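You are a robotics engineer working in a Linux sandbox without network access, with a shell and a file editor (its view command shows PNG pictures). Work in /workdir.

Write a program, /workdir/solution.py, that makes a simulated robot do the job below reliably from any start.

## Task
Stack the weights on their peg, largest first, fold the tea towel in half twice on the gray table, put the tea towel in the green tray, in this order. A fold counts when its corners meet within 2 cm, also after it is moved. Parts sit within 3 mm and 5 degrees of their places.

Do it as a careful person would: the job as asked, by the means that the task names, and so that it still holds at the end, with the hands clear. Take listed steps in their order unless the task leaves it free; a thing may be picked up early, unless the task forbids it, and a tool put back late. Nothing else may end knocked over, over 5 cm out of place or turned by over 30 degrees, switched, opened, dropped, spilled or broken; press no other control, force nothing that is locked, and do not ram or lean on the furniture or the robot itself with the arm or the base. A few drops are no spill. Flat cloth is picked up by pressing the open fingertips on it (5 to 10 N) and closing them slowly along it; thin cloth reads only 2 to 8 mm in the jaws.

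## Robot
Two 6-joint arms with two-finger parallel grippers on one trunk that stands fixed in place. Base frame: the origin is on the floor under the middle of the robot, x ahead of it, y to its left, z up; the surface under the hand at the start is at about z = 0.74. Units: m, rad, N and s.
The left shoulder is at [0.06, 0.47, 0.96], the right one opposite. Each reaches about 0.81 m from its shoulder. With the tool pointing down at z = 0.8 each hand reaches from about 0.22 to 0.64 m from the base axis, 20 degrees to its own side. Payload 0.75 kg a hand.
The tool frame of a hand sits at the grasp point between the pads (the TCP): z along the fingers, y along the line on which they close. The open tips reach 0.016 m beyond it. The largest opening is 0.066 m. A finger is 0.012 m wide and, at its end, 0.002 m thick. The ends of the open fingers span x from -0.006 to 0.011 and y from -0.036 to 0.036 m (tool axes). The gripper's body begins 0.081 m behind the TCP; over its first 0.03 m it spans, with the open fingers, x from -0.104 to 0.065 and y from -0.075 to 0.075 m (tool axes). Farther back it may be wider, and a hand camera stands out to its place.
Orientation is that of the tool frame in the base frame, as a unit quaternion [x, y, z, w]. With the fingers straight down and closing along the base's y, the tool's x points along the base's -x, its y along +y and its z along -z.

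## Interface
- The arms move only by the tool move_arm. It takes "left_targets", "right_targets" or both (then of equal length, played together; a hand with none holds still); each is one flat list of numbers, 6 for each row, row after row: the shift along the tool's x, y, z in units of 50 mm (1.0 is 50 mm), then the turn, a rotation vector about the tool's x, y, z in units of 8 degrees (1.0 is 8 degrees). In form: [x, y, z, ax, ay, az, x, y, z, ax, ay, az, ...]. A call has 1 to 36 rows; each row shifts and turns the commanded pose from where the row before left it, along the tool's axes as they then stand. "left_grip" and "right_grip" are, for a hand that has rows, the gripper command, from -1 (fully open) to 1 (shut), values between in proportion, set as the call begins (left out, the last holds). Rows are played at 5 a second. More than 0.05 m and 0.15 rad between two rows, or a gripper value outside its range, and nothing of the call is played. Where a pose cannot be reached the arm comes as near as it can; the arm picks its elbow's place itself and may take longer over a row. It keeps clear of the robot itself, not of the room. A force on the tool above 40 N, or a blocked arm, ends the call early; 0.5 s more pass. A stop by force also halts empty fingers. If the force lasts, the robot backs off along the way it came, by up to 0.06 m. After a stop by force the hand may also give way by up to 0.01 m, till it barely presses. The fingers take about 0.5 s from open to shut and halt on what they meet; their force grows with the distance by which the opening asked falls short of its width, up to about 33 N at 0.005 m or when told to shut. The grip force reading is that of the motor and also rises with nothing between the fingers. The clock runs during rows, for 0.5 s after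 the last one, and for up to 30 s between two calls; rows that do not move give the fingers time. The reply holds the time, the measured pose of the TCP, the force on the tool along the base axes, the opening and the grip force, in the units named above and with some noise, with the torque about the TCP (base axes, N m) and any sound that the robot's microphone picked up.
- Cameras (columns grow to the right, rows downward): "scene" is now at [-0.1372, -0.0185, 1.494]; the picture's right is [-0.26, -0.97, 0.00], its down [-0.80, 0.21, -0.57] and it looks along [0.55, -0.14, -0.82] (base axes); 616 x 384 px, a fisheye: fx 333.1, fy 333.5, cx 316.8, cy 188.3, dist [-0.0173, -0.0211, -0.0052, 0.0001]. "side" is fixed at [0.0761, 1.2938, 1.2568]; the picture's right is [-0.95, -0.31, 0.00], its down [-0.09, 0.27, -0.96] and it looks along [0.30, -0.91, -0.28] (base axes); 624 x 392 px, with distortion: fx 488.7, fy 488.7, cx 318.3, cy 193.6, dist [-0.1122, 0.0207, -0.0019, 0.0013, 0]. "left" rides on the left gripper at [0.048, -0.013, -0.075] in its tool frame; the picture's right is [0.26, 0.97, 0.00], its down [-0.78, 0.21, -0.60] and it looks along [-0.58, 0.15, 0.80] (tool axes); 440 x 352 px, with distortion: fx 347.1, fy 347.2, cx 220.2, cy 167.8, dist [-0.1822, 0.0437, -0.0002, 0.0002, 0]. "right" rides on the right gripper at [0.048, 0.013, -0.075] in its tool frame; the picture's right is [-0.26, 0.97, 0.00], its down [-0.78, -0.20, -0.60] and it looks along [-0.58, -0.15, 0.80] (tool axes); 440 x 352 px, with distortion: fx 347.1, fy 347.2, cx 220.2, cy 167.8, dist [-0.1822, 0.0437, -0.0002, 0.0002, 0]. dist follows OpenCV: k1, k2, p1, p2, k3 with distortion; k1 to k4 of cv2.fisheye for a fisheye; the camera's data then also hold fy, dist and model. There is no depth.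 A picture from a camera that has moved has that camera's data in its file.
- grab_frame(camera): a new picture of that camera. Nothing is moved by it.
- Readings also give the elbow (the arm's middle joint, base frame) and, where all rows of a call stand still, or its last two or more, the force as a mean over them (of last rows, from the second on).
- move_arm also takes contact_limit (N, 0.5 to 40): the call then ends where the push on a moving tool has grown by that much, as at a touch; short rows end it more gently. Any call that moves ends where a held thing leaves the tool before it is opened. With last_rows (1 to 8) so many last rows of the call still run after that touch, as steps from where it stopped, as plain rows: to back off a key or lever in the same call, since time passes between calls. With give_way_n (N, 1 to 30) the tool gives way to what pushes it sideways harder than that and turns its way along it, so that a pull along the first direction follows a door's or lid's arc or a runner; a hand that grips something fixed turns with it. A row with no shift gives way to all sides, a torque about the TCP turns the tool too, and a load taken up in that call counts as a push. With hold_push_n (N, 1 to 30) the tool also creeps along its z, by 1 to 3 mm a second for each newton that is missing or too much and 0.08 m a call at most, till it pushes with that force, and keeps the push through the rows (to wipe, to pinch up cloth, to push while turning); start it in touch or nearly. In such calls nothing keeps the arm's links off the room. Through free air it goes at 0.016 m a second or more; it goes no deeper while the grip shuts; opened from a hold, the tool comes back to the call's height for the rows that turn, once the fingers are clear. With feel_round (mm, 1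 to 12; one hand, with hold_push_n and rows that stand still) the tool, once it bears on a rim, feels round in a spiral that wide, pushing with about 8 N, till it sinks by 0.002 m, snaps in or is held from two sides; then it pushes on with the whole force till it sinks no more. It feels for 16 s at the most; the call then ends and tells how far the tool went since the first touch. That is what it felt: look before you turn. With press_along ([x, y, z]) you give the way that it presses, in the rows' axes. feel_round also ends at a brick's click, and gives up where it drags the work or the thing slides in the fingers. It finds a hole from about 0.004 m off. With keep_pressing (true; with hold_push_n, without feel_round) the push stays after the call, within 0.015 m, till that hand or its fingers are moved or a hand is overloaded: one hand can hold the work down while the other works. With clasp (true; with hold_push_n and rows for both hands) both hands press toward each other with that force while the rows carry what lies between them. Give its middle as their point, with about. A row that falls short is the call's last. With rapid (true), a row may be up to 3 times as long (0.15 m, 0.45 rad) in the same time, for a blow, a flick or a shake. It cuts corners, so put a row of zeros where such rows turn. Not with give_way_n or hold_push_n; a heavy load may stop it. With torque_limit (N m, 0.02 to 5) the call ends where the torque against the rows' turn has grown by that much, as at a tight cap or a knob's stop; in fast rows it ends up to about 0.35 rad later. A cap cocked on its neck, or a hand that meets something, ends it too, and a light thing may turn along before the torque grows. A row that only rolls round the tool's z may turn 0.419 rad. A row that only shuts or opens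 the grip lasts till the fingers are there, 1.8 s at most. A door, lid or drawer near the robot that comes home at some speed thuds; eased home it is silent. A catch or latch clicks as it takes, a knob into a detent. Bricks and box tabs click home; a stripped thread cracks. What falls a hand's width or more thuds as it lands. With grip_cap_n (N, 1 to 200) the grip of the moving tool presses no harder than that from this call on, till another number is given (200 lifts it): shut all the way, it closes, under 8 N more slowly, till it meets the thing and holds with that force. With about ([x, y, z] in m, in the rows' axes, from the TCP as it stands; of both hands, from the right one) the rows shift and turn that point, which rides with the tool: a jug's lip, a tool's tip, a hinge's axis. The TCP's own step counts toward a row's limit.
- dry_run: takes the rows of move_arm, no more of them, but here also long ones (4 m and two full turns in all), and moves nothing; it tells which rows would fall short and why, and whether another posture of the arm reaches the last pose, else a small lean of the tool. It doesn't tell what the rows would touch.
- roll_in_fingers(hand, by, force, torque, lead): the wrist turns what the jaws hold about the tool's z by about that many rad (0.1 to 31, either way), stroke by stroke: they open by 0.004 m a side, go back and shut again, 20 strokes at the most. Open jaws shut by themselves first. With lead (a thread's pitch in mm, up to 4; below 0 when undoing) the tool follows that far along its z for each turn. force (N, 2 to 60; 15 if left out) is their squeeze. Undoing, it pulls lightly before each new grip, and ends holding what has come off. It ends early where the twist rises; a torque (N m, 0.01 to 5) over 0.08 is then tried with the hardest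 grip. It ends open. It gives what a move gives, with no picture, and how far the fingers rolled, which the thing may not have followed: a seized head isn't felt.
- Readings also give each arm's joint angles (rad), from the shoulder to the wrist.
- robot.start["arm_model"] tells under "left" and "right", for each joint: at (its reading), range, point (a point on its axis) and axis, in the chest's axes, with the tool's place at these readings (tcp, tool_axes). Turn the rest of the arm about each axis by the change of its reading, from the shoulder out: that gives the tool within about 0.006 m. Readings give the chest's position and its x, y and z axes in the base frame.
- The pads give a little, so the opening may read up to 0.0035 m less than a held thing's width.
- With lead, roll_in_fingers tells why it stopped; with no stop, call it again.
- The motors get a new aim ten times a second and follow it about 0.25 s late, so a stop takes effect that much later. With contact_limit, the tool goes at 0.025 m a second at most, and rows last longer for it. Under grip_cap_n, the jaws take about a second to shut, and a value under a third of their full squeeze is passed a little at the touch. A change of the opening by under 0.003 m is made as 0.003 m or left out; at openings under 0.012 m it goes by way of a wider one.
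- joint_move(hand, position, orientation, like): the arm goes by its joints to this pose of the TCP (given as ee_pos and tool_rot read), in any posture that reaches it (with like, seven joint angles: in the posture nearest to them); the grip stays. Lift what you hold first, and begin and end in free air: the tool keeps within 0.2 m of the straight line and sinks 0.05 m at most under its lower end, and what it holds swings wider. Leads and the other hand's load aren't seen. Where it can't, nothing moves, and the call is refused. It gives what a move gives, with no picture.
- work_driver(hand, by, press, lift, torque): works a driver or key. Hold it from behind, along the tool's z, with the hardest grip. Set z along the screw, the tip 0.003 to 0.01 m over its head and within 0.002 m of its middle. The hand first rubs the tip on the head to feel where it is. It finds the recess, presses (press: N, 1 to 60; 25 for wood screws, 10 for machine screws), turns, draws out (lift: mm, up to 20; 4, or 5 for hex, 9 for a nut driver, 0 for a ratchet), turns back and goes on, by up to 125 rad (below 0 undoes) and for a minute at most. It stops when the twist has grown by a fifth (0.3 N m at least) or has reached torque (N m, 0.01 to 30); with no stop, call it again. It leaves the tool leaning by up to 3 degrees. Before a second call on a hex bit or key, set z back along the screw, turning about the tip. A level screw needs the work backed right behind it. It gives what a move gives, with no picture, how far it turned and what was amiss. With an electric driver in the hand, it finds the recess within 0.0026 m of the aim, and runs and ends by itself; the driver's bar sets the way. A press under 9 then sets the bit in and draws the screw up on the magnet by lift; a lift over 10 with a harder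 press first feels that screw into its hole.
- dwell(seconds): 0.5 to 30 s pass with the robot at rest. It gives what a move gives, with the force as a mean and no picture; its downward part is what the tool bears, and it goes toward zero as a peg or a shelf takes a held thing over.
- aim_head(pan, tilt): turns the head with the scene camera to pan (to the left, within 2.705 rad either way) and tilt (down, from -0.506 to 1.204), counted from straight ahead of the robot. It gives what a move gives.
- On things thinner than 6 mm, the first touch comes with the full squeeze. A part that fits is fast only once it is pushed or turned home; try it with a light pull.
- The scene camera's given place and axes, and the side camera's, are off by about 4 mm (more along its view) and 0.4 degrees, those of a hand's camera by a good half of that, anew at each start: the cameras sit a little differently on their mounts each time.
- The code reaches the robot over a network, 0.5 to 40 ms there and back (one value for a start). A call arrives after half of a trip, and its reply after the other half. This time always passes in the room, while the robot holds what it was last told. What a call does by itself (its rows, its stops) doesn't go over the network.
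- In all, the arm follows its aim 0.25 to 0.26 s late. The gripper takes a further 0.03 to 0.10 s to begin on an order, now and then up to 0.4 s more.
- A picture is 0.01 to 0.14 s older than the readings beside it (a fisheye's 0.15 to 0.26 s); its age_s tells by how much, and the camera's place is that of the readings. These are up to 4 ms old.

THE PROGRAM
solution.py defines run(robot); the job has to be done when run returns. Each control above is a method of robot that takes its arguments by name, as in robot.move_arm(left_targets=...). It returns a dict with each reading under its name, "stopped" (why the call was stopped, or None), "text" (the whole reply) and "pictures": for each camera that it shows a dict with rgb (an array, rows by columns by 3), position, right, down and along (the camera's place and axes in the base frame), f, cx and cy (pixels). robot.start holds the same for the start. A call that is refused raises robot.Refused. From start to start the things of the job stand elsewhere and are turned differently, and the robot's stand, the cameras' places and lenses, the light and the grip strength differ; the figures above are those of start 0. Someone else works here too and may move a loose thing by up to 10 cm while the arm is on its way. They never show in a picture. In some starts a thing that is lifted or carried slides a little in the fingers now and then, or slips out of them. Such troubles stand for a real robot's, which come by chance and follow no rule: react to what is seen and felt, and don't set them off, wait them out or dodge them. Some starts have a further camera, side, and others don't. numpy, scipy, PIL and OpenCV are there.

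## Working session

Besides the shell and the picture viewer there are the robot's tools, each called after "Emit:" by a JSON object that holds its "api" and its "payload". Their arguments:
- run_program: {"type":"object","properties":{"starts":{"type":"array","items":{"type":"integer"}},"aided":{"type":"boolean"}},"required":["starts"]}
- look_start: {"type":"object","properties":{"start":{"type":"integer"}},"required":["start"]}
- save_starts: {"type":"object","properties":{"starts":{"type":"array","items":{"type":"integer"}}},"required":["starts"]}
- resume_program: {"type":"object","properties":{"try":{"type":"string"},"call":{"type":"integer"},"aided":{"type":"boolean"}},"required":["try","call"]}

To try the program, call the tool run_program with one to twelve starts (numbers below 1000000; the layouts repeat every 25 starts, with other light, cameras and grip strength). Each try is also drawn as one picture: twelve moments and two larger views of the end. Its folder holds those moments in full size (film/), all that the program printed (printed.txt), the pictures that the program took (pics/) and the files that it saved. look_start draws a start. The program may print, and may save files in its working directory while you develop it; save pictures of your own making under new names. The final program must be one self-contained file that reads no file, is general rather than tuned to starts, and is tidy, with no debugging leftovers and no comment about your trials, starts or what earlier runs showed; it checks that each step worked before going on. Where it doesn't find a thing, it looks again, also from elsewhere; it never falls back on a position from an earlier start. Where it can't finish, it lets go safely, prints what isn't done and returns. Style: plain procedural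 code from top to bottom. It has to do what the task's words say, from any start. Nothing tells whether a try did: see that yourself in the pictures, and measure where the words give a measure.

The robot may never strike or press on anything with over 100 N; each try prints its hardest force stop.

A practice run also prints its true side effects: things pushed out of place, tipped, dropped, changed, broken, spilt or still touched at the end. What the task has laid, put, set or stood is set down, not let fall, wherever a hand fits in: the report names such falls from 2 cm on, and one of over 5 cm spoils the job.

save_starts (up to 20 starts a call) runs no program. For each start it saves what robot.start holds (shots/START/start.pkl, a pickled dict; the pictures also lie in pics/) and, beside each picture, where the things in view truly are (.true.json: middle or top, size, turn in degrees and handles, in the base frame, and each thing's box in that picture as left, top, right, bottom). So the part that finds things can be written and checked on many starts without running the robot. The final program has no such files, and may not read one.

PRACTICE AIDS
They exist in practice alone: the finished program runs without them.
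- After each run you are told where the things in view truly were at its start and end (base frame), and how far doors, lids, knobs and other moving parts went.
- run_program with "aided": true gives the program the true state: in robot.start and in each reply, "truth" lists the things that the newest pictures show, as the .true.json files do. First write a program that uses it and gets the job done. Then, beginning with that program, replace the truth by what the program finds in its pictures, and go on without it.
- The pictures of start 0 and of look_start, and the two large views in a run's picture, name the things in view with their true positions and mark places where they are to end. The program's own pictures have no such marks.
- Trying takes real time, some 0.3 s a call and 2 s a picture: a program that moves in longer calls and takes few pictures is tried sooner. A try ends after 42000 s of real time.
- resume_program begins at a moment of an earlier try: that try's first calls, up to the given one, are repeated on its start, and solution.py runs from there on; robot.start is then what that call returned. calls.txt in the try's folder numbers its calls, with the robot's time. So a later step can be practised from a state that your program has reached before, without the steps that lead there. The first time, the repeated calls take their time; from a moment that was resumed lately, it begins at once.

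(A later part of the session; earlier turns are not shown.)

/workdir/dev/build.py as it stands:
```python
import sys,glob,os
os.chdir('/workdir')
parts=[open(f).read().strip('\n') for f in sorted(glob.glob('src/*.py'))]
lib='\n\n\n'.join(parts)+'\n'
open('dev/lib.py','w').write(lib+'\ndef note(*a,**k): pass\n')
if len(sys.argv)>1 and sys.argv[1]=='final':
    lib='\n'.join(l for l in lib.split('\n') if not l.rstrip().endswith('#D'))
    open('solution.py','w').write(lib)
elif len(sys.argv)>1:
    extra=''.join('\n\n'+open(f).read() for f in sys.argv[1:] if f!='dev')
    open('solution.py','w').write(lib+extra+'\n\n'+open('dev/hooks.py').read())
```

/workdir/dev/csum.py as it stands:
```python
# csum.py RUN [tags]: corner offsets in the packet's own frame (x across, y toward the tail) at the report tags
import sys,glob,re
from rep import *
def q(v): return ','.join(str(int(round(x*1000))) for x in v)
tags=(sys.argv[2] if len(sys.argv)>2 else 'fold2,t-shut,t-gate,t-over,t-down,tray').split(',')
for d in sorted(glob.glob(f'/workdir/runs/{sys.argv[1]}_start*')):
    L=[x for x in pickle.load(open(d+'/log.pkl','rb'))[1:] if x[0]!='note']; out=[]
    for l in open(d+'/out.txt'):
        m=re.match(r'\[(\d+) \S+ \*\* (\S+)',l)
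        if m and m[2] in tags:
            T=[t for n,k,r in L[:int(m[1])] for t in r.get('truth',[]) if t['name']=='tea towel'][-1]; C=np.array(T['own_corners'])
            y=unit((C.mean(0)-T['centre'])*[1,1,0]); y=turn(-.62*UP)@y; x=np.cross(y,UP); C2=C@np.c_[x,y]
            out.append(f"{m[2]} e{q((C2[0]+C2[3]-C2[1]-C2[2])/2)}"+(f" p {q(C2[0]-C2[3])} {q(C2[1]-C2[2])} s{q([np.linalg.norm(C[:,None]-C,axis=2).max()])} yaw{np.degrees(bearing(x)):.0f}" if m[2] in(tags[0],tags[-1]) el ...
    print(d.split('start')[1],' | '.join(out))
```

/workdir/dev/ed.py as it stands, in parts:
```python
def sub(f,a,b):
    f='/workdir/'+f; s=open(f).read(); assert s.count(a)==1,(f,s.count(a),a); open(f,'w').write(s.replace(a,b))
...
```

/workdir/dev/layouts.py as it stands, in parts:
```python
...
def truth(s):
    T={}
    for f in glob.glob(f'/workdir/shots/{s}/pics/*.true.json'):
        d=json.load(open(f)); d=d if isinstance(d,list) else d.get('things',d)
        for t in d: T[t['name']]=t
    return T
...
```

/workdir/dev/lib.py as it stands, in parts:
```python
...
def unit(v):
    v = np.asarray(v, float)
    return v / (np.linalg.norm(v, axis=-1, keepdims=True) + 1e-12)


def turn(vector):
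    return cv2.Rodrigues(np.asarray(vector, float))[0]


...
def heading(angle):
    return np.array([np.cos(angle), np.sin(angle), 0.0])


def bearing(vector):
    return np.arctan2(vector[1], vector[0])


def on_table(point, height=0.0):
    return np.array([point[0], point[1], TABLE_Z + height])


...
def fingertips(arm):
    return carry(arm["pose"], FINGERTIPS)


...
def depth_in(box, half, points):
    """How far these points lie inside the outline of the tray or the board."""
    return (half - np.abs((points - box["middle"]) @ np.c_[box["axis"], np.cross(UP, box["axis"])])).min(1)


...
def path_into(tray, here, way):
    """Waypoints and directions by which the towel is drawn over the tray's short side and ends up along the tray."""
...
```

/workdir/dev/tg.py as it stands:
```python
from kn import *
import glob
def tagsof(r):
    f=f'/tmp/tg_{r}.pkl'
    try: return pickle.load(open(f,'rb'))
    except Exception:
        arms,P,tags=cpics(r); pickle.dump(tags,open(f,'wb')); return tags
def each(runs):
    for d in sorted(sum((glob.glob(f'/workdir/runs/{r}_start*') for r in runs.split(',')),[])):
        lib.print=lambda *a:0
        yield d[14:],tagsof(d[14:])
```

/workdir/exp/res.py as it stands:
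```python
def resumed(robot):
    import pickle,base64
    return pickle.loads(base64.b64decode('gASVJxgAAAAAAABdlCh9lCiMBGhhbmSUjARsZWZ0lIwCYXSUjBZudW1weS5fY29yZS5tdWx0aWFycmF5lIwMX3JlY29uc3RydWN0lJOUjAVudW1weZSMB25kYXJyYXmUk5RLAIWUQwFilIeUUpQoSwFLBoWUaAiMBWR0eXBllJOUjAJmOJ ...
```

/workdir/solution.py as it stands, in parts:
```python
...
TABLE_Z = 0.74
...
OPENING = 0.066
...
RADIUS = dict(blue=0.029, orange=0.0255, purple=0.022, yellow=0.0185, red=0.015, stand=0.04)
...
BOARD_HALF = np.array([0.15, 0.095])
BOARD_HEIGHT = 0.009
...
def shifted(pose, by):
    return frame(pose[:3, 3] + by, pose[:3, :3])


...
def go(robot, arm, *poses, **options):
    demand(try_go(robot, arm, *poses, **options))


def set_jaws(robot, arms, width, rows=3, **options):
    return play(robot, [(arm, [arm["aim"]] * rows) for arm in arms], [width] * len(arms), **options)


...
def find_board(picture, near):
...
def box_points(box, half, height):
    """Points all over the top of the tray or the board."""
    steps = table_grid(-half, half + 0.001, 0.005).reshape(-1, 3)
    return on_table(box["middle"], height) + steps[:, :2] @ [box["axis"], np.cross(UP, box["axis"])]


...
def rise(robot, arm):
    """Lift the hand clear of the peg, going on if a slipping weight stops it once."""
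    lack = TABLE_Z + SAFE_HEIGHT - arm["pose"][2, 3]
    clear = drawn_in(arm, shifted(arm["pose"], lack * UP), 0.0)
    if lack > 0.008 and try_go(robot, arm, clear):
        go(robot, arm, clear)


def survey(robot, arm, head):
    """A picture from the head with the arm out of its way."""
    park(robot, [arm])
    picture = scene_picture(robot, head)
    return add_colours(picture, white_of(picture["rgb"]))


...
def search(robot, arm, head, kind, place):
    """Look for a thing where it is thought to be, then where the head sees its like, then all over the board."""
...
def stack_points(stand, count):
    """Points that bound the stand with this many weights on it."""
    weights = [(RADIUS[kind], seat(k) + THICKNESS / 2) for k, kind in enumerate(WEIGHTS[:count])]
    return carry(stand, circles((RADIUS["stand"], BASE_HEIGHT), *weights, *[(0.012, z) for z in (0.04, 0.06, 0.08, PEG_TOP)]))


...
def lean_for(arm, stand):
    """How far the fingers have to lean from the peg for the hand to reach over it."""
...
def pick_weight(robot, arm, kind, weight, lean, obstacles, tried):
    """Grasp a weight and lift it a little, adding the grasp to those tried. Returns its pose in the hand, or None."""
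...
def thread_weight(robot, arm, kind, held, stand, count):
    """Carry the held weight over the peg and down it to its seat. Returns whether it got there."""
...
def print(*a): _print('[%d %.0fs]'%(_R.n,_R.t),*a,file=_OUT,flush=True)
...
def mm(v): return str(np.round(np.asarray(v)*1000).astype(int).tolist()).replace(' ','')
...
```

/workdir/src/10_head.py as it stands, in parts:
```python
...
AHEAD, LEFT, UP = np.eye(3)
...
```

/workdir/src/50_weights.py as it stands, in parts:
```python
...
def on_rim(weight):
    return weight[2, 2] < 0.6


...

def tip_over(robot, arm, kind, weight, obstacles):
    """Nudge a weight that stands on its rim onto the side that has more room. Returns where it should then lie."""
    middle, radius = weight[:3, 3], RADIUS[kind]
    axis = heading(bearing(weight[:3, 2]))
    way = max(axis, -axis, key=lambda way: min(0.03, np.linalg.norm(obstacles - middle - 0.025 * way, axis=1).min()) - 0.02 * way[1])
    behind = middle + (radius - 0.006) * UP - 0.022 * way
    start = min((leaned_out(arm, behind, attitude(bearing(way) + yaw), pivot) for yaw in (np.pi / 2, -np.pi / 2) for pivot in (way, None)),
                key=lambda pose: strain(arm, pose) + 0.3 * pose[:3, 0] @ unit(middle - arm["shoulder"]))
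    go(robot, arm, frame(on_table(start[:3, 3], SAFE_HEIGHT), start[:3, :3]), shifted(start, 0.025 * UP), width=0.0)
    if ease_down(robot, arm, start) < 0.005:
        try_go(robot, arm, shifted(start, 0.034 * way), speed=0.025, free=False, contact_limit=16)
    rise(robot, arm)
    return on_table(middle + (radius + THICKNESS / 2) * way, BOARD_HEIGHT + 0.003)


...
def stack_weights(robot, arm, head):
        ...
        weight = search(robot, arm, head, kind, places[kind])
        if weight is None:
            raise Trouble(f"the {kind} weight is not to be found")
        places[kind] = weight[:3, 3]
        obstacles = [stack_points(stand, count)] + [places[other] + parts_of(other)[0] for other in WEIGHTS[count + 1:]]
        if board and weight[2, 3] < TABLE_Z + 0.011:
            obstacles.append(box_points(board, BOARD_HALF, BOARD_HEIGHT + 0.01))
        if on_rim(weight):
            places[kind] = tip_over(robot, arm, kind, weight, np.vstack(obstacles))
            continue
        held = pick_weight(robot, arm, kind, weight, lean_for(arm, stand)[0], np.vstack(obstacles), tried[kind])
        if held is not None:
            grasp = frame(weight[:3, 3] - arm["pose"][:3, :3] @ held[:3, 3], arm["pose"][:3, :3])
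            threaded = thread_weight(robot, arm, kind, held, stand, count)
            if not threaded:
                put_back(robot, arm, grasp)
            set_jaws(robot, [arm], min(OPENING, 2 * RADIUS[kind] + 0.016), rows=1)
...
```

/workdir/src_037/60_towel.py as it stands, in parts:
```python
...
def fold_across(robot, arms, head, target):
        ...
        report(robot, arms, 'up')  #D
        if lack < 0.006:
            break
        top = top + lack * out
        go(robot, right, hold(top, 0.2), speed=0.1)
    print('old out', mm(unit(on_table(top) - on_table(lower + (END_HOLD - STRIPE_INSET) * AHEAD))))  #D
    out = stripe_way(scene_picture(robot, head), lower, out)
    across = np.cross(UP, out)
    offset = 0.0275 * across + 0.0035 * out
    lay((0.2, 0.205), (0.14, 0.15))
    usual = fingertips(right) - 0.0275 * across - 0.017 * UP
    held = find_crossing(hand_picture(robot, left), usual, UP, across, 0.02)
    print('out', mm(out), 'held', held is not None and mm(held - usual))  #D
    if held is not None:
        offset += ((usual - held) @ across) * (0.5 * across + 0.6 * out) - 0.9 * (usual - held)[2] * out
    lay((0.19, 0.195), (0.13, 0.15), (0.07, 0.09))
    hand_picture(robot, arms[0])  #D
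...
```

View /workdir/view/a.png

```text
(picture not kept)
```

```bash
cd /workdir; cat dev/t_p.py; cd dev; python3 csum.py 037 fold1,r-shut,up,half,down,fold2,t-in,t-shut,t-end,t-down,tray 2>/dev/null | cut -c1-150 | grep -A12 -E "start(84|69)"
```

```text
# corner positions in the packet frame at the tags, relative to C0
from tg import *
for r,T in each(sys.argv[1]):
    if 'tray' not in T: continue
    o=[r.replace('_start',':')]
    for t in sys.argv[2].split(','):
        if t not in T: o.append(t+' -'); continue
        C=T[t]['C']; c=np.array(T[t]['T']['centre'])
        y=unit((C.mean(0)-c)*[1,1,0]); y=turn(-.62*UP)@y; x=np.cross(y,UP); D=(C-C[0])@np.c_[x,y]
        o.append(t+' '+' '.join('%3d,%3d'%tuple(np.round(D[k]*1000)) for k in(3,1,2))+' s%.0f'%(1000*np.linalg.norm(C[:,None]-C,axis=2).max()))
    print(' | '.join(o),'yaw%.0f'%np.degrees(bearing(x)), 'nudged' in T)
```

```bash
cd /workdir && cd dev && python3 mkresume.py 037_start50 280 && cd .. && awk -F'[][ ]' '$2>=270 && $2<=284' runs/037_start50/out.txt | cut -c1-160; cat > exp/w4.py <<'EOF'
def run(robot):
    arms,head,W=resumed(robot); arm=arms[0]; kind='red'; stand=[w for w in W if w['kind']=='stand'][-1]['pose']; count=4
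    place=np.array([.6,.41,.754]); tried=[]
    picture = survey(robot, arm, head); board=find_board(picture, np.array([.45,.34,.754]))
    for _ in range(4):
        weight=search(robot,arm,head,kind,place); place=weight[:3,3]
        obstacles=np.vstack([stack_points(stand,count)]+([box_points(board, BOARD_HALF, BOARD_HEIGHT + 0.01)] if weight[2, 3] < TABLE_Z + 0.011 else []))
        if on_rim(weight):
            place=tip_over(robot,arm,kind,weight,obstacles); print('tipped',mm(place)); continue
        held=pick_weight(robot,arm,kind,weight,lean_for(arm,stand)[0],obstacles,tried)
        if held is not None:
            print('threaded',thread_weight(robot,arm,kind,held,stand,count))
            set_jaws(robot, [arm], min(OPENING, 2 * RADIUS[kind] + 0.016), rows=1)
            go(robot, arm, shifted(arm["pose"], 0.025 * stand[:3, 2]), speed=0.05)
            break
    rise(robot,arm)
EOF
python3 dev/build.py exp/res.py exp/w4.py && python3 -c "import ast;ast.parse(open('solution.py').read())"
```

```text
[272 360s] fit [0.26 0.28 0.17] [-0.5  2.9  0.2] [-27.2 -14.5]
[276 365s] fit [0.79 0.84 0.62] [-2.5  1.1 -1.2] [-1.2  0.5]
[276 365s] ## seen yellow w65.8 F [-5,2,-1] err [3.8,-1.5,-0.3] tilt 1/0
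[280 371s] fit [0.91] [ 0.3 -1.3  1.1] [-1.1 -0.5]
[280 371s] ## peg stand w65.8 F [4,-1,0] err [4.5,-1.6,0.8] tilt 1/0
[284 376s] fit [0.44 0.51 0.36] [-1.  -3.3  2.3] [-23.7  27.6]
```

Emit:
{"api": "resume_program", "payload": {"try": "037_start50", "call": 280, "aided": true}}

```text
start 50: the program ran to its end; ended at 439 s after 48 calls; force stops 0; side effects: none; picture: runs/038_start50/film.png
truly, at the start (base frame, m): peg stand middle [0.592, 0.283, 0.795], turned -162.0 degrees; blue pattern weight middle [0.38, 0.424, 0.756], turned 70.0 degrees; orange pattern weight middle [0.428, 0.293, 0.756], turned 91.0 degrees; purple pattern weight middle [0.285, 0.287, 0.754], turned -162.0 degrees; yellow pattern weight middle [0.531, 0.411, 0.756], turned -64.0 degrees; red pattern weight middle [0.619, 0.416, 0.747], turned -62.0 degrees; tea towel middle [0.482, -0.017, 0.741], its own corners [[0.321, 0.213, 0.741], [0.322, -0.23, 0.741], [0.637, -0.24, 0.742], [0.637, 0.203, 0.741]], 100% lying open; gray table top [0.632, -0.18, 0.74], turned 90.0 degrees; linen tray top [0.487, -0.432, 0.744], turned -101.0 degrees; weights board middle [0.442, 0.338, 0.744], turned 91.0 degrees
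truly, at the end (base frame, m): peg stand middle [0.572, 0.283, 0.795], turned -161.0 degrees; blue pattern weight middle [0.571, 0.284, 0.768], turned 84.0 degrees; orange pattern weight middle [0.572, 0.283, 0.782], turned 165.0 degrees; purple pattern weight middle [0.572, 0.284, 0.796], turned -71.0 degrees; yellow pattern weight middle [0.573, 0.284, 0.81], turned -82.0 degrees; red pattern weight middle [0.572, 0.284, 0.824], turned 14.0 degrees; tea towel middle [0.482, -0.017, 0.741], its own corners [[0.321, 0.213, 0.741], [0.322, -0.23, 0.741], [0.637, -0.24, 0.742], [0.637, 0.203, 0.741]], 100% lying open; gray table top [0.632, -0.18, 0.74], turned 90.0 degrees; linen tray top [0.487, -0.432, 0.744], turned -101.0 degrees; weights board middle [0.442, 0.338, 0.744], turned 91.0 degrees; green tray middle [0.487, -0.432, 0.755], turned -101.0 degrees
```

```bash
cd /workdir; cut -c1-170 runs/038_start50/out.txt | grep -v " fit " ; cd dev; python3 t_p.py 033,037 fold2,t-in,t-shut,t-end,t-down,tray | sed -e 's/fold2\|t-in\|t-shut\|t-end\|t-down\|tray//g'; cat t_tray.py tg.py
```

```text
[0 0s] VAR 1
[2 375s] box 1.02 (array([0.447 , 0.338 , 0.7445]), np.float64(0.0))
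[6 382s] ## seen red w65.8 F [-5,1,0] err [-0.1,-2.7,6.8] tilt 84/90
[10 391s] tipped [608,392,752]
[14 395s] ## seen red w66.0 F [-6,1,-1] err [1.6,-2.9,4.1] tilt 86/90
[18 405s] tipped [610,392,752]
[22 409s] ## seen red w66.0 F [-6,0,-1] err [4.8,-2.0,-1.2] tilt 3/180
[22 409s] grasp red 18 2.55 0.15
[24 414s] ## ready red w66.0 F [1,0,2] err [4.4,-2.5,-0.5] tilt 2/180
[29 420s] ## at red w46.0 F [-7,0,3] inhand [3.0,0.0,11.3] [-6.6  0.1] err [5.2,-1.6,-1.6] tilt 2/180
[32 423s] ## held red w27.8 F [7,0,-3] inhand [3.6,-0.1,11.7] [-6.3 -0.7] err [5.1,-2.1,-2.6] tilt 2/179
[40 431s] ## over red w27.8 F [6,-2,-2] inhand [3.5,-0.1,12.0] [-5.8 -0.4] est [0.4,-0.5,103.3] err [4.9,-2.6,-1.9] tilt 2/179 true [-1,0,106] 0
[42 434s] ## in red w27.8 F [2,-1,0] est [0.4,-0.5,84.4] err [4.2,-2.5,-1.8] tilt 2/179 true [0,0,87] 0
[44 436s] ## seat red w27.8 F [-8,2,0] est [1.4,0.4,75.7] err [4.4,-2.5,-2.5] tilt 2/178 true [1,1,79] 0
[45 436s] threaded True
[48 439s] real 154 s, cpu 7 s
033:41 |    2,-12  10, -9   5, -2 s14 |    1,-12  10, -9   4, -2 s14 |    1,-12  10, -8   4, -2 s13 |    2,-15   8, -9  -1, -7 s15 |    2,-14   8, -9   0, -6 s14 |    2,-14   8, -9   0, -6 s14 yaw4 False
033:48 |    0,-12   9, -7   5,  3 s17 |   -2,-12   9, -7   5,  3 s17 |   -2,-13   9, -7   4,  3 s18 |   -3,-17   4, -6  -2,  2 s20 |   -3,-18   4, -6  -3,  2 s21 |   -3,-18   4, -7  -3,  2 s20 yaw31 False
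033:51 |   -1,-13  13, -9   6, -4 s17 |   -1,-13  13, -9   6, -3 s17 |   -1,-13  13,-10   5, -4 s17 |    1,-13  10,-10   2, -8 s15 |    1,-13  11, -9   2, -8 s15 |    1,-13  11, -9   2, -8 s15 yaw4 False
033:53 |   -1,-12   9, -3   4,  2 s16 |   -1,-12   9, -3   4,  2 s16 |   -1,-12   9, -3   3,  2 s16 |    0,-13   6, -4  -4, -4 s13 |    0,-13   6, -4  -4, -4 s13 |    0,-13   6, -4  -4, -4 s13 yaw26 False
033:55 |   -1,-13   8, -9   1,  1 s15 |   -1,-13   8, -9   1,  1 s15 |   -1,-12   8, -8   0, -2 s12 |   -1,-16   5, -8  -4, -5 s16 |    0,-17   5, -9  -5, -5 s17 |    0,-17   5, -8  -4, -5 s17 yaw16 False
033:57 |    2,-11   8, -8   4, -5 s12 |    2,-11   7, -8   2, -5 s11 |    1,-11   7, -8   1, -5 s11 |    1,-13   2,-10  -5,-11 s13 |    2,-13   3, -9  -4, -9 s13 |    1,-13   2, -9  -5,-10 s13 yaw-6 True
033:58 |    1,-13  13, -5  10,  1 s18 |    1,-12  12, -5   9,  1 s16 |    0,-13  12, -5   9,  1 s18 |   -1,-17  10, -5   6,  0 s19 |   -1,-17  11, -4   6,  0 s19 |   -1,-17  11, -4   6,  0 s19 yaw35 False
033:61 |    2,-12   6,-16   4, -4 s17 |    2,-13   5,-16   3, -5 s17 |    2,-12   5,-15   2, -5 s16 |   -1,-15   3,-14  -2,-12 s15 |   -1,-15   3,-14  -2,-12 s15 |   -1,-15   3,-14  -2,-12 s15 yaw18 True
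033:62 |   -1,-12   8, -7   3, -1 s13 |   -1,-11   7, -7   2, -1 s12 |   -1,-12   8, -7   1, -1 s13 |   -1,-14   5, -7  -1, -3 s14 |   -1,-15   5, -7  -1, -3 s15 |   -1,-15   5, -7  -1, -3 s15 yaw7 False
033:63 |    0,-15   3,-13  -2, -5 s15 |    0,-14   3,-13  -2, -4 s14 |   -1,-15   3,-13  -2, -5 s15 |   -3,-19  -1,-13  -7, -8 s20 |   -3,-19  -1,-13  -7, -8 s20 |   -3,-19  -1,-13  -7, -8 s20 yaw24 False
033:70 |    0,-12  15, -3  10,  5 s20 |   -1,-12  14, -3  10,  6 s22 |   -1,-12  14, -3  10,  6 s22 |   -1,-14  13, -2   6,  3 s19 |   -1,-15  13, -3   5,  2 s19 |    0,-15  13, -3   5,  3 s20 yaw8 False
033:99 |    2,-12  12, -5   9,  4 s18 |    1,-12  11, -5   8,  4 s18 |    2,-13  11, -5   6,  0 s15 |   -1,-14   8, -6  -3, -8 s14 |    0,-14   8, -5  -3, -9 s14 |    0,-14   8, -6  -3, -9 s14 yaw13 False
037:52 |    0,-12   6, -8   1, -1 s13 |    0,-12   5, -8   1, -1 s13 |   -1,-12   5, -8  -2, -3 s12 |    0,-15   0,-10  -9, -8 s15 |    0,-15   0,-10  -9, -8 s15 |    1,-15   0,-10  -9, -8 s15 yaw-2 False
037:54 |   -1,-14   3, -8   0,  1 s16 |   -1,-14   2, -8   0,  0 s15 |    0,-14   3, -9   1,  0 s15 |   -2,-16  -2,-10  -8, -8 s16 |   -2,-17  -2,-11  -8, -8 s17 |   -1,-17  -2,-11  -7, -8 s17 yaw15 False
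037:56 |    2,-12   3, -6  -4,  1 s16 |    2,-12   2, -6  -4,  0 s15 |    2,-12   3, -6  -5, -1 s14 |    2,-15   0, -8 -10, -8 s15 |    2,-15   0, -7 -10, -8 s15 |    2,-15   0, -7 -10, -8 s15 yaw0 False
037:68 |    0,-12   5, -5  -1,  0 s13 |    0,-11   6, -5  -1,  0 s13 |    0,-11   6, -5  -1,  0 s13 |    1,-12   3, -6  -9,-11 s15 |    0,-13   3, -7  -9,-11 s16 |    1,-13   3, -7  -9,-11 s16 yaw16 False
037:69 |   -2,-13   2,-13  -3, -3 s14 |   -2,-13   2,-12  -3, -3 s13 |   -2,-13   2,-13  -4, -5 s14 |   -2,-14  -1,-14 -11,-14 s19 |   -1,-14  -1,-14 -11,-14 s19 |   -1,-14  -1,-14 -11,-14 s19 yaw10 False
037:71 |   -1,-13   6, -9  -1,  0 s14 |   -1,-12   4, -8  -1,  1 s14 |   -2,-13   4, -9  -4, -4 s13 |   -2,-15   2,-11 -11,-13 s18 |   -2,-15   2,-11 -11,-13 s18 |   -2,-15   2,-11 -11,-13 s18 yaw11 False
037:72 |    1,-13   6, -9   2, -2 s13 |    2,-13   6, -9   2, -3 s13 |    1,-13   6, -9   1, -3 s13 |    1,-15   3,-11  -6,-10 s15 |    0,-15   3,-10  -6,-10 s15 |    0,-15   3,-10  -6,-10 s15 yaw-5 False
037:84 |   -1,-13  -1, -9  -6,  0 s15 |   -1,-13  -1, -9  -6,  0 s15 |   -1,-13  -1, -9  -6,  0 s15 |   -1,-18  -5, -9  -9,  1 s21 |   -1,-17  -5, -9  -8,  2 s21 |   -1,-18  -5, -9  -8,  1 s21 yaw30 False
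037:90 |    0,-15   4,-10   0, -6 s15 |    0,-15   4,-10   0, -7 s15 |   -1,-15   2,-10  -2, -7 s15 |    0,-15  -1,-12 -11,-15 s19 |    0,-15  -1,-12 -11,-15 s19 |    0,-15  -1,-12 -11,-15 s19 yaw-5 True
# top views of the packet in the tray, in the tray's true frame
from tg import *
import re
ims=[];lb=[]
for r,T in each(sys.argv[1]):
    if 'tray' not in T: continue
    t=T['tray']; p=t['scene']; tr=p['T']['linen tray']; c=np.array(tr.get('centre',tr.get('top'))); ax=heading(np.radians(tr.get('yaw',tr.get('turn',0)))); ac=np.cross(UP,ax)
    g=on_table(c,.01)+np.arange(-.17,.17,.001)[None,:,None]*ax+np.arange(.15,-.15,-.001)[:,None,None]*ac
    im=sample(bgr(p),project(p,g)); ims.append((np.clip(im/np.percentile(im,98),0,1)**1.5*245).astype(np.uint8)); lb.append(r)
    print(r,mm((t['C'].mean(0)-c)@np.c_[ax,ac]),mm((np.array(t['T']['centre'])-c)@np.c_[ax,ac]),t['T']['top_z'],'tip',mm((fingertips(T['t-down']['arms'][1])-c)@np.c_[ax,ac]),'len',mm(np.linalg.norm((fingertips(T['t-shut']['arms'][1])-T['t-shut']['C'].mean(0))[:2])),re.search('in tray.*',open(f'/workdir/runs/{r}/out.txt').read())[0][:30])
mont(ims,4,'/workdir/view/a.png',.8,lb)
from kn import *
import glob
def tagsof(r):
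    f=f'/tmp/tg_{r}.pkl'
    try: return pickle.load(open(f,'rb'))
    except Exception:
        arms,P,tags=cpics(r); pickle.dump(tags,open(f,'wb')); return tags
def each(runs):
    for d in sorted(sum((glob.glob(f'/workdir/runs/{r}_start*') for r in runs.split(',')),[])):
        lib.print=lambda *a:0
        yield d[14:],tagsof(d[14:])
```

```bash
cd /workdir/dev && cat > t_x.py <<'EOF'
from tg import *
def rel(t):
    C=t['C']; c=np.array(t['T']['centre']); y=unit((C.mean(0)-c)*[1,1,0]); y=turn(-.62*UP)@y; x=np.cross(y,UP); return ((C-C[0])@np.c_[x,y])[[3,1,2]],np.degrees(bearing(x))
rows=[]
for r,T in each('033,037'):
    if 'tray' not in T: continue
    tr=T['tray']['scene']['T']['linen tray']; c=np.array(tr.get('centre',tr.get('top'))); ang=tr.get('yaw',tr.get('turn',0))
    a=T['t-shut']['arms'][1]; here=on_table(fingertips(a)); out=-heading(bearing(a['pose'][:3,2]))
    path,ways=path_into(dict(middle=on_table(c),axis=heading(np.radians(ang))),here,out)
    d=lambda v:int(round(np.degrees(bearing(v))+90))
    (A,y0),(B,y1)=rel(T['fold2']),rel(T['tray'])
    rows.append((d(path[0]-here),f"{r[:3]}:{r[9:]} L{int(r[9:])%25:2d} tray {mm(c[:2])} {ang+90:4.0f} here {mm(here[:2])} out {d(out):3d} legs {[d(q-p) for p,q in zip([here]+path,path)]} {mm([np.linalg.norm(q-p) for p,q in zip([here]+path,path)])} ways {[d(w) for w in ways]} yaw {y0:.0f}->{y1:.0f} d {mm(B-A)}"))
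for _,s in sorted(rows): print(s)
EOF
python3 t_x.py; cat layouts.py | head -20; python3 - <<'EOF'
import sys; sys.path.insert(0,'/workdir/dev')
from layouts import *
print([(s,truth(s)['linen tray'].get('top',truth(s)['linen tray'].get('centre'))[:2],truth(s)['linen tray'].get('yaw',truth(s)['linen tray'].get('turn'))+90) for s in range(25)])
EOF
```

```text
033:63 L13 tray [484,-544]   23 here [380,-230] out   1 legs [15, 23, 18] [196,155,54] ways [11, 19, 20] yaw 1->24 d [[-3,-4],[-4,0],[-5,-3]]
033:61 L11 tray [440,-371]   16 here [321,-54] out  -4 legs [24, 16, 16] [204,155,54] ways [17, 16, 16] yaw -4->18 d [[-2,-3],[-3,2],[-6,-8]]
033:99 L24 tray [553,-553]    0 here [387,-224] out   0 legs [41, 0, 14] [255,155,56] ways [33, 12, 8] yaw -1->13 d [[-2,-2],[-4,-1],[-12,-13]]
037:90 L15 tray [437,-404]  -12 here [311,-84] out  -4 legs [41, -13, -3] [251,155,55] ways [32, 3, -4] yaw -5->-5 d [[0,0],[-5,-2],[-10,-9]]
037:54 L 4 tray [562,-475]    7 here [385,-201] out   0 legs [49, 7, 20] [213,155,55] ways [37, 17, 14] yaw -0->15 d [[-1,-3],[-5,-3],[-7,-9]]
033:48 L23 tray [559,-436]   25 here [331,-182] out  -3 legs [52, 25, 31] [216,155,54] ways [39, 30, 28] yaw -2->31 d [[-2,-6],[-5,0],[-7,-2]]
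033:55 L 5 tray [599,-489]    6 here [376,-208] out   0 legs [56, 5, 13] [263,155,54] ways [46, 19, 13] yaw -1->16 d [[1,-4],[-3,1],[-5,-6]]
037:71 L21 tray [507,-419]   -3 here [318,-149] out  -2 legs [57, -4, 7] [247,155,55] ways [45, 13, 6] yaw -4->11 d [[-1,-2],[-4,-2],[-10,-13]]
033:53 L 3 tray [568,-406]   12 here [323,-158] out  -2 legs [62, 12, 28] [246,155,56] ways [49, 25, 21] yaw -2->26 d [[1,-1],[-3,-1],[-8,-6]]
033:51 L 1 tray [492,-333]   -7 here [335,-161] out  -2 legs [63, -20, -22] [241,92,56] ways [50, 20, 2] yaw -2->4 d [[2,0],[-2,0],[-4,-4]]
037:68 L18 tray [520,-400]    4 here [322,-164] out  -1 legs [63, 3, 12] [222,155,55] ways [48, 19, 12] yaw -2->16 d [[0,-1],[-2,-2],[-8,-11]]
037:84 L 9 tray [591,-407]   24 here [332,-190] out   2 legs [65, 24, 35] [225,155,55] ways [51, 33, 30] yaw -0->30 d [[0,-5],[-4,0],[-2,1]]
033:58 L 8 tray [594,-373]   22 here [330,-193] out  -2 legs [66, 19, 32] [271,90,55] ways [54, 38, 31] yaw -1->35 d [[-2,-4],[-2,1],[-4,-1]]
037:72 L22 tray [562,-393]  -16 here [374,-193] out   1 legs [66, -27, -36] [299,122,58] ways [57, 14, -7] yaw -0->-5 d [[-1,-2],[-3,-1],[-8,-8]]
033:41 L16 tray [599,-422]   -3 here [368,-229] out  -1 legs [67, -18, -25] [320,93,58] ways [58, 26, 5] yaw -1->4 d [[0,-2],[-2,0],[-5,-4]]
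033:70 L20 tray [557,-444]   -6 here [341,-201] out  -2 legs [67, -10, -10] [283,155,54] ways [56, 14, 2] yaw -1->8 d [[0,-3],[-2,0],[-4,-2]]
037:69 L19 tray [508,-336]   -2 here [337,-167] out   1 legs [71, -8, -3] [216,121,54] ways [53, 21, 8] yaw -1->10 d [[1,-1],[-3,-1],[-8,-11]]
037:52 L 2 tray [644,-424]   -9 here [377,-229] out   0 legs [73, -20, -28] [358,122,57] ways [65, 22, 1] yaw -0->-2 d [[0,-3],[-6,-2],[-10,-7]]
033:57 L 7 tray [494,-308]  -19 here [323,-124] out   2 legs [74, -28, -42] [282,157,59] ways [62, 9, -11] yaw 0->-6 d [[-1,-2],[-6,-1],[-9,-5]]
033:62 L12 tray [616,-373]  -13 here [385,-237] out  -2 legs [75, -28, -18] [316,93,54] ways [65, 29, 5] yaw -1->7 d [[0,-3],[-3,0],[-4,-2]]
037:56 L 6 tray [578,-355]  -18 here [365,-197] out   2 legs [75, -29, -29] [311,122,55] ways [65, 19, -3] yaw -1->0 d [[0,-3],[-3,-1],[-6,-9]]
import json,glob,numpy as np
def truth(s):
    T={}
    for f in glob.glob(f'/workdir/shots/{s}/pics/*.true.json'):
        d=json.load(open(f)); d=d if isinstance(d,list) else d.get('things',d)
        for t in d: T[t['name']]=t
    return T
if __name__=='__main__':
    T=truth(0)
    for k,v in T.items(): print(k,{a:b for a,b in v.items() if a!='box'})
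[(0, [0.487, -0.432], -11.0), (1, [0.492, -0.334], -7.0), (2, [0.644, -0.425], -9.0), (3, [0.568, -0.406], 12.0), (4, [0.562, -0.475], 7.0), (5, [0.599, -0.489], 6.0), (6, [0.578, -0.355], -18.0), (7, [0.494, -0.308], -19.0), (8, [0.594, -0.374], 22.0), (9, [0.591, -0.407], 24.0), (10, [0.613, -0.431], -12.0), (11, [0.44, -0.371], 16.0), (12, [0.616, -0.373], -13.0), (13, [0.484, -0.544], 23.0), (14, [0.606, -0.42], 25.0), (15, [0.437, -0.404], -12.0), (16, [0.599, -0.422], -3.0), (17, [0.534, -0.411], -10.0), (18, [0.521, -0.4], 4.0), (19, [0.507, -0.335], -2.0), (20, [0.558, -0.444], -6.0), (21, [0.507, -0.419], -3.0), (22, [0.562, -0.393], -16.0), (23, [0.56, -0.436], 25.0), (24, [0.553, -0.553], 0.0)]
```

```bash
cd /workdir && cat > /tmp/e1.py <<'EOF'
import sys; sys.path.insert(0,'/workdir/dev')
from ed import *
f='src/50_weights.py'
sub(f,'def tip_over(robot, arm, kind, weight, obstacles):','def tip_over(robot, arm, kind, weight, board, obstacles):')
sub(f,'''    behind = middle + (radius - 0.006) * UP - 0.022 * way
''','''    ground = BOARD_HEIGHT if not board or depth_in(board, BOARD_HALF, middle[None])[0] > 0 else 0.0
    behind = on_table(middle - 0.022 * way, ground + 2 * radius - 0.005)
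''')
sub(f,'tip_over(robot, arm, kind, weight, np.vstack','tip_over(robot, arm, kind, weight, board, np.vstack')
sub('src/60_towel.py','offset = 0.0275 * across + 0.0035 * out','offset = 0.0305 * across + 0.0028 * out')
EOF
python3 /tmp/e1.py; grep -E "\*\* (fold2|t-)" runs/037_start84/out.txt | cut -c1-150; grep -n "box" runs/037_start84/out.txt | tail -4 | cut -c1-150
```

```text
[294 366s] ** fold2 pairs [[1,13,0],[5,-9,-2]] e [3,-2,-5] spread 15 at [256,-12] 0.769 0.27 [66.1, 65.8] 
[306 382s] ** t-ready pairs [[1,13,0],[5,-9,-2]] e [3,-2,-5] spread 15 at [256,-12] 0.769 0.27 [65.8] [[335,-227,740],[0,0,9]]
[309 389s] ** t-in pairs [[1,13,0],[5,-9,-2]] e [3,-2,-5] spread 15 at [256,-12] 0.77 0.26 [65.8] 
[315 392s] ** t-shut pairs [[1,13,0],[5,-9,-2]] e [3,-2,-5] spread 15 at [256,-14] 0.793 0.25 [2.9] 
[319 397s] ** t-end pairs [[-8,16,0],[8,-6,-3]] e [8,-1,-5] spread 21 at [499,-367] 0.83 0.23 [2.9] [[548,-286,740],[611,-427,740],[644,-472,740],[790
[323 399s] ** t-down pairs [[-8,15,0],[8,-7,-3]] e [8,-1,-5] spread 21 at [500,-368] 0.796 0.24 [2.9] 
131:[297 370s] box 0.91 (array([ 0.603, -0.409,  0.74 ]), np.float64(-66.0))
137:[316 392s] box 3.97 (array([ 0.603, -0.409,  0.74 ]), np.float64(-66.0))
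139:[320 397s] box 1.0 (array([ 0.6025, -0.4095,  0.74  ]), np.float64(-66.0))
142:[329 406s] box 0.93 (array([ 0.6024, -0.4094,  0.74  ]), np.float64(-66.0))
```

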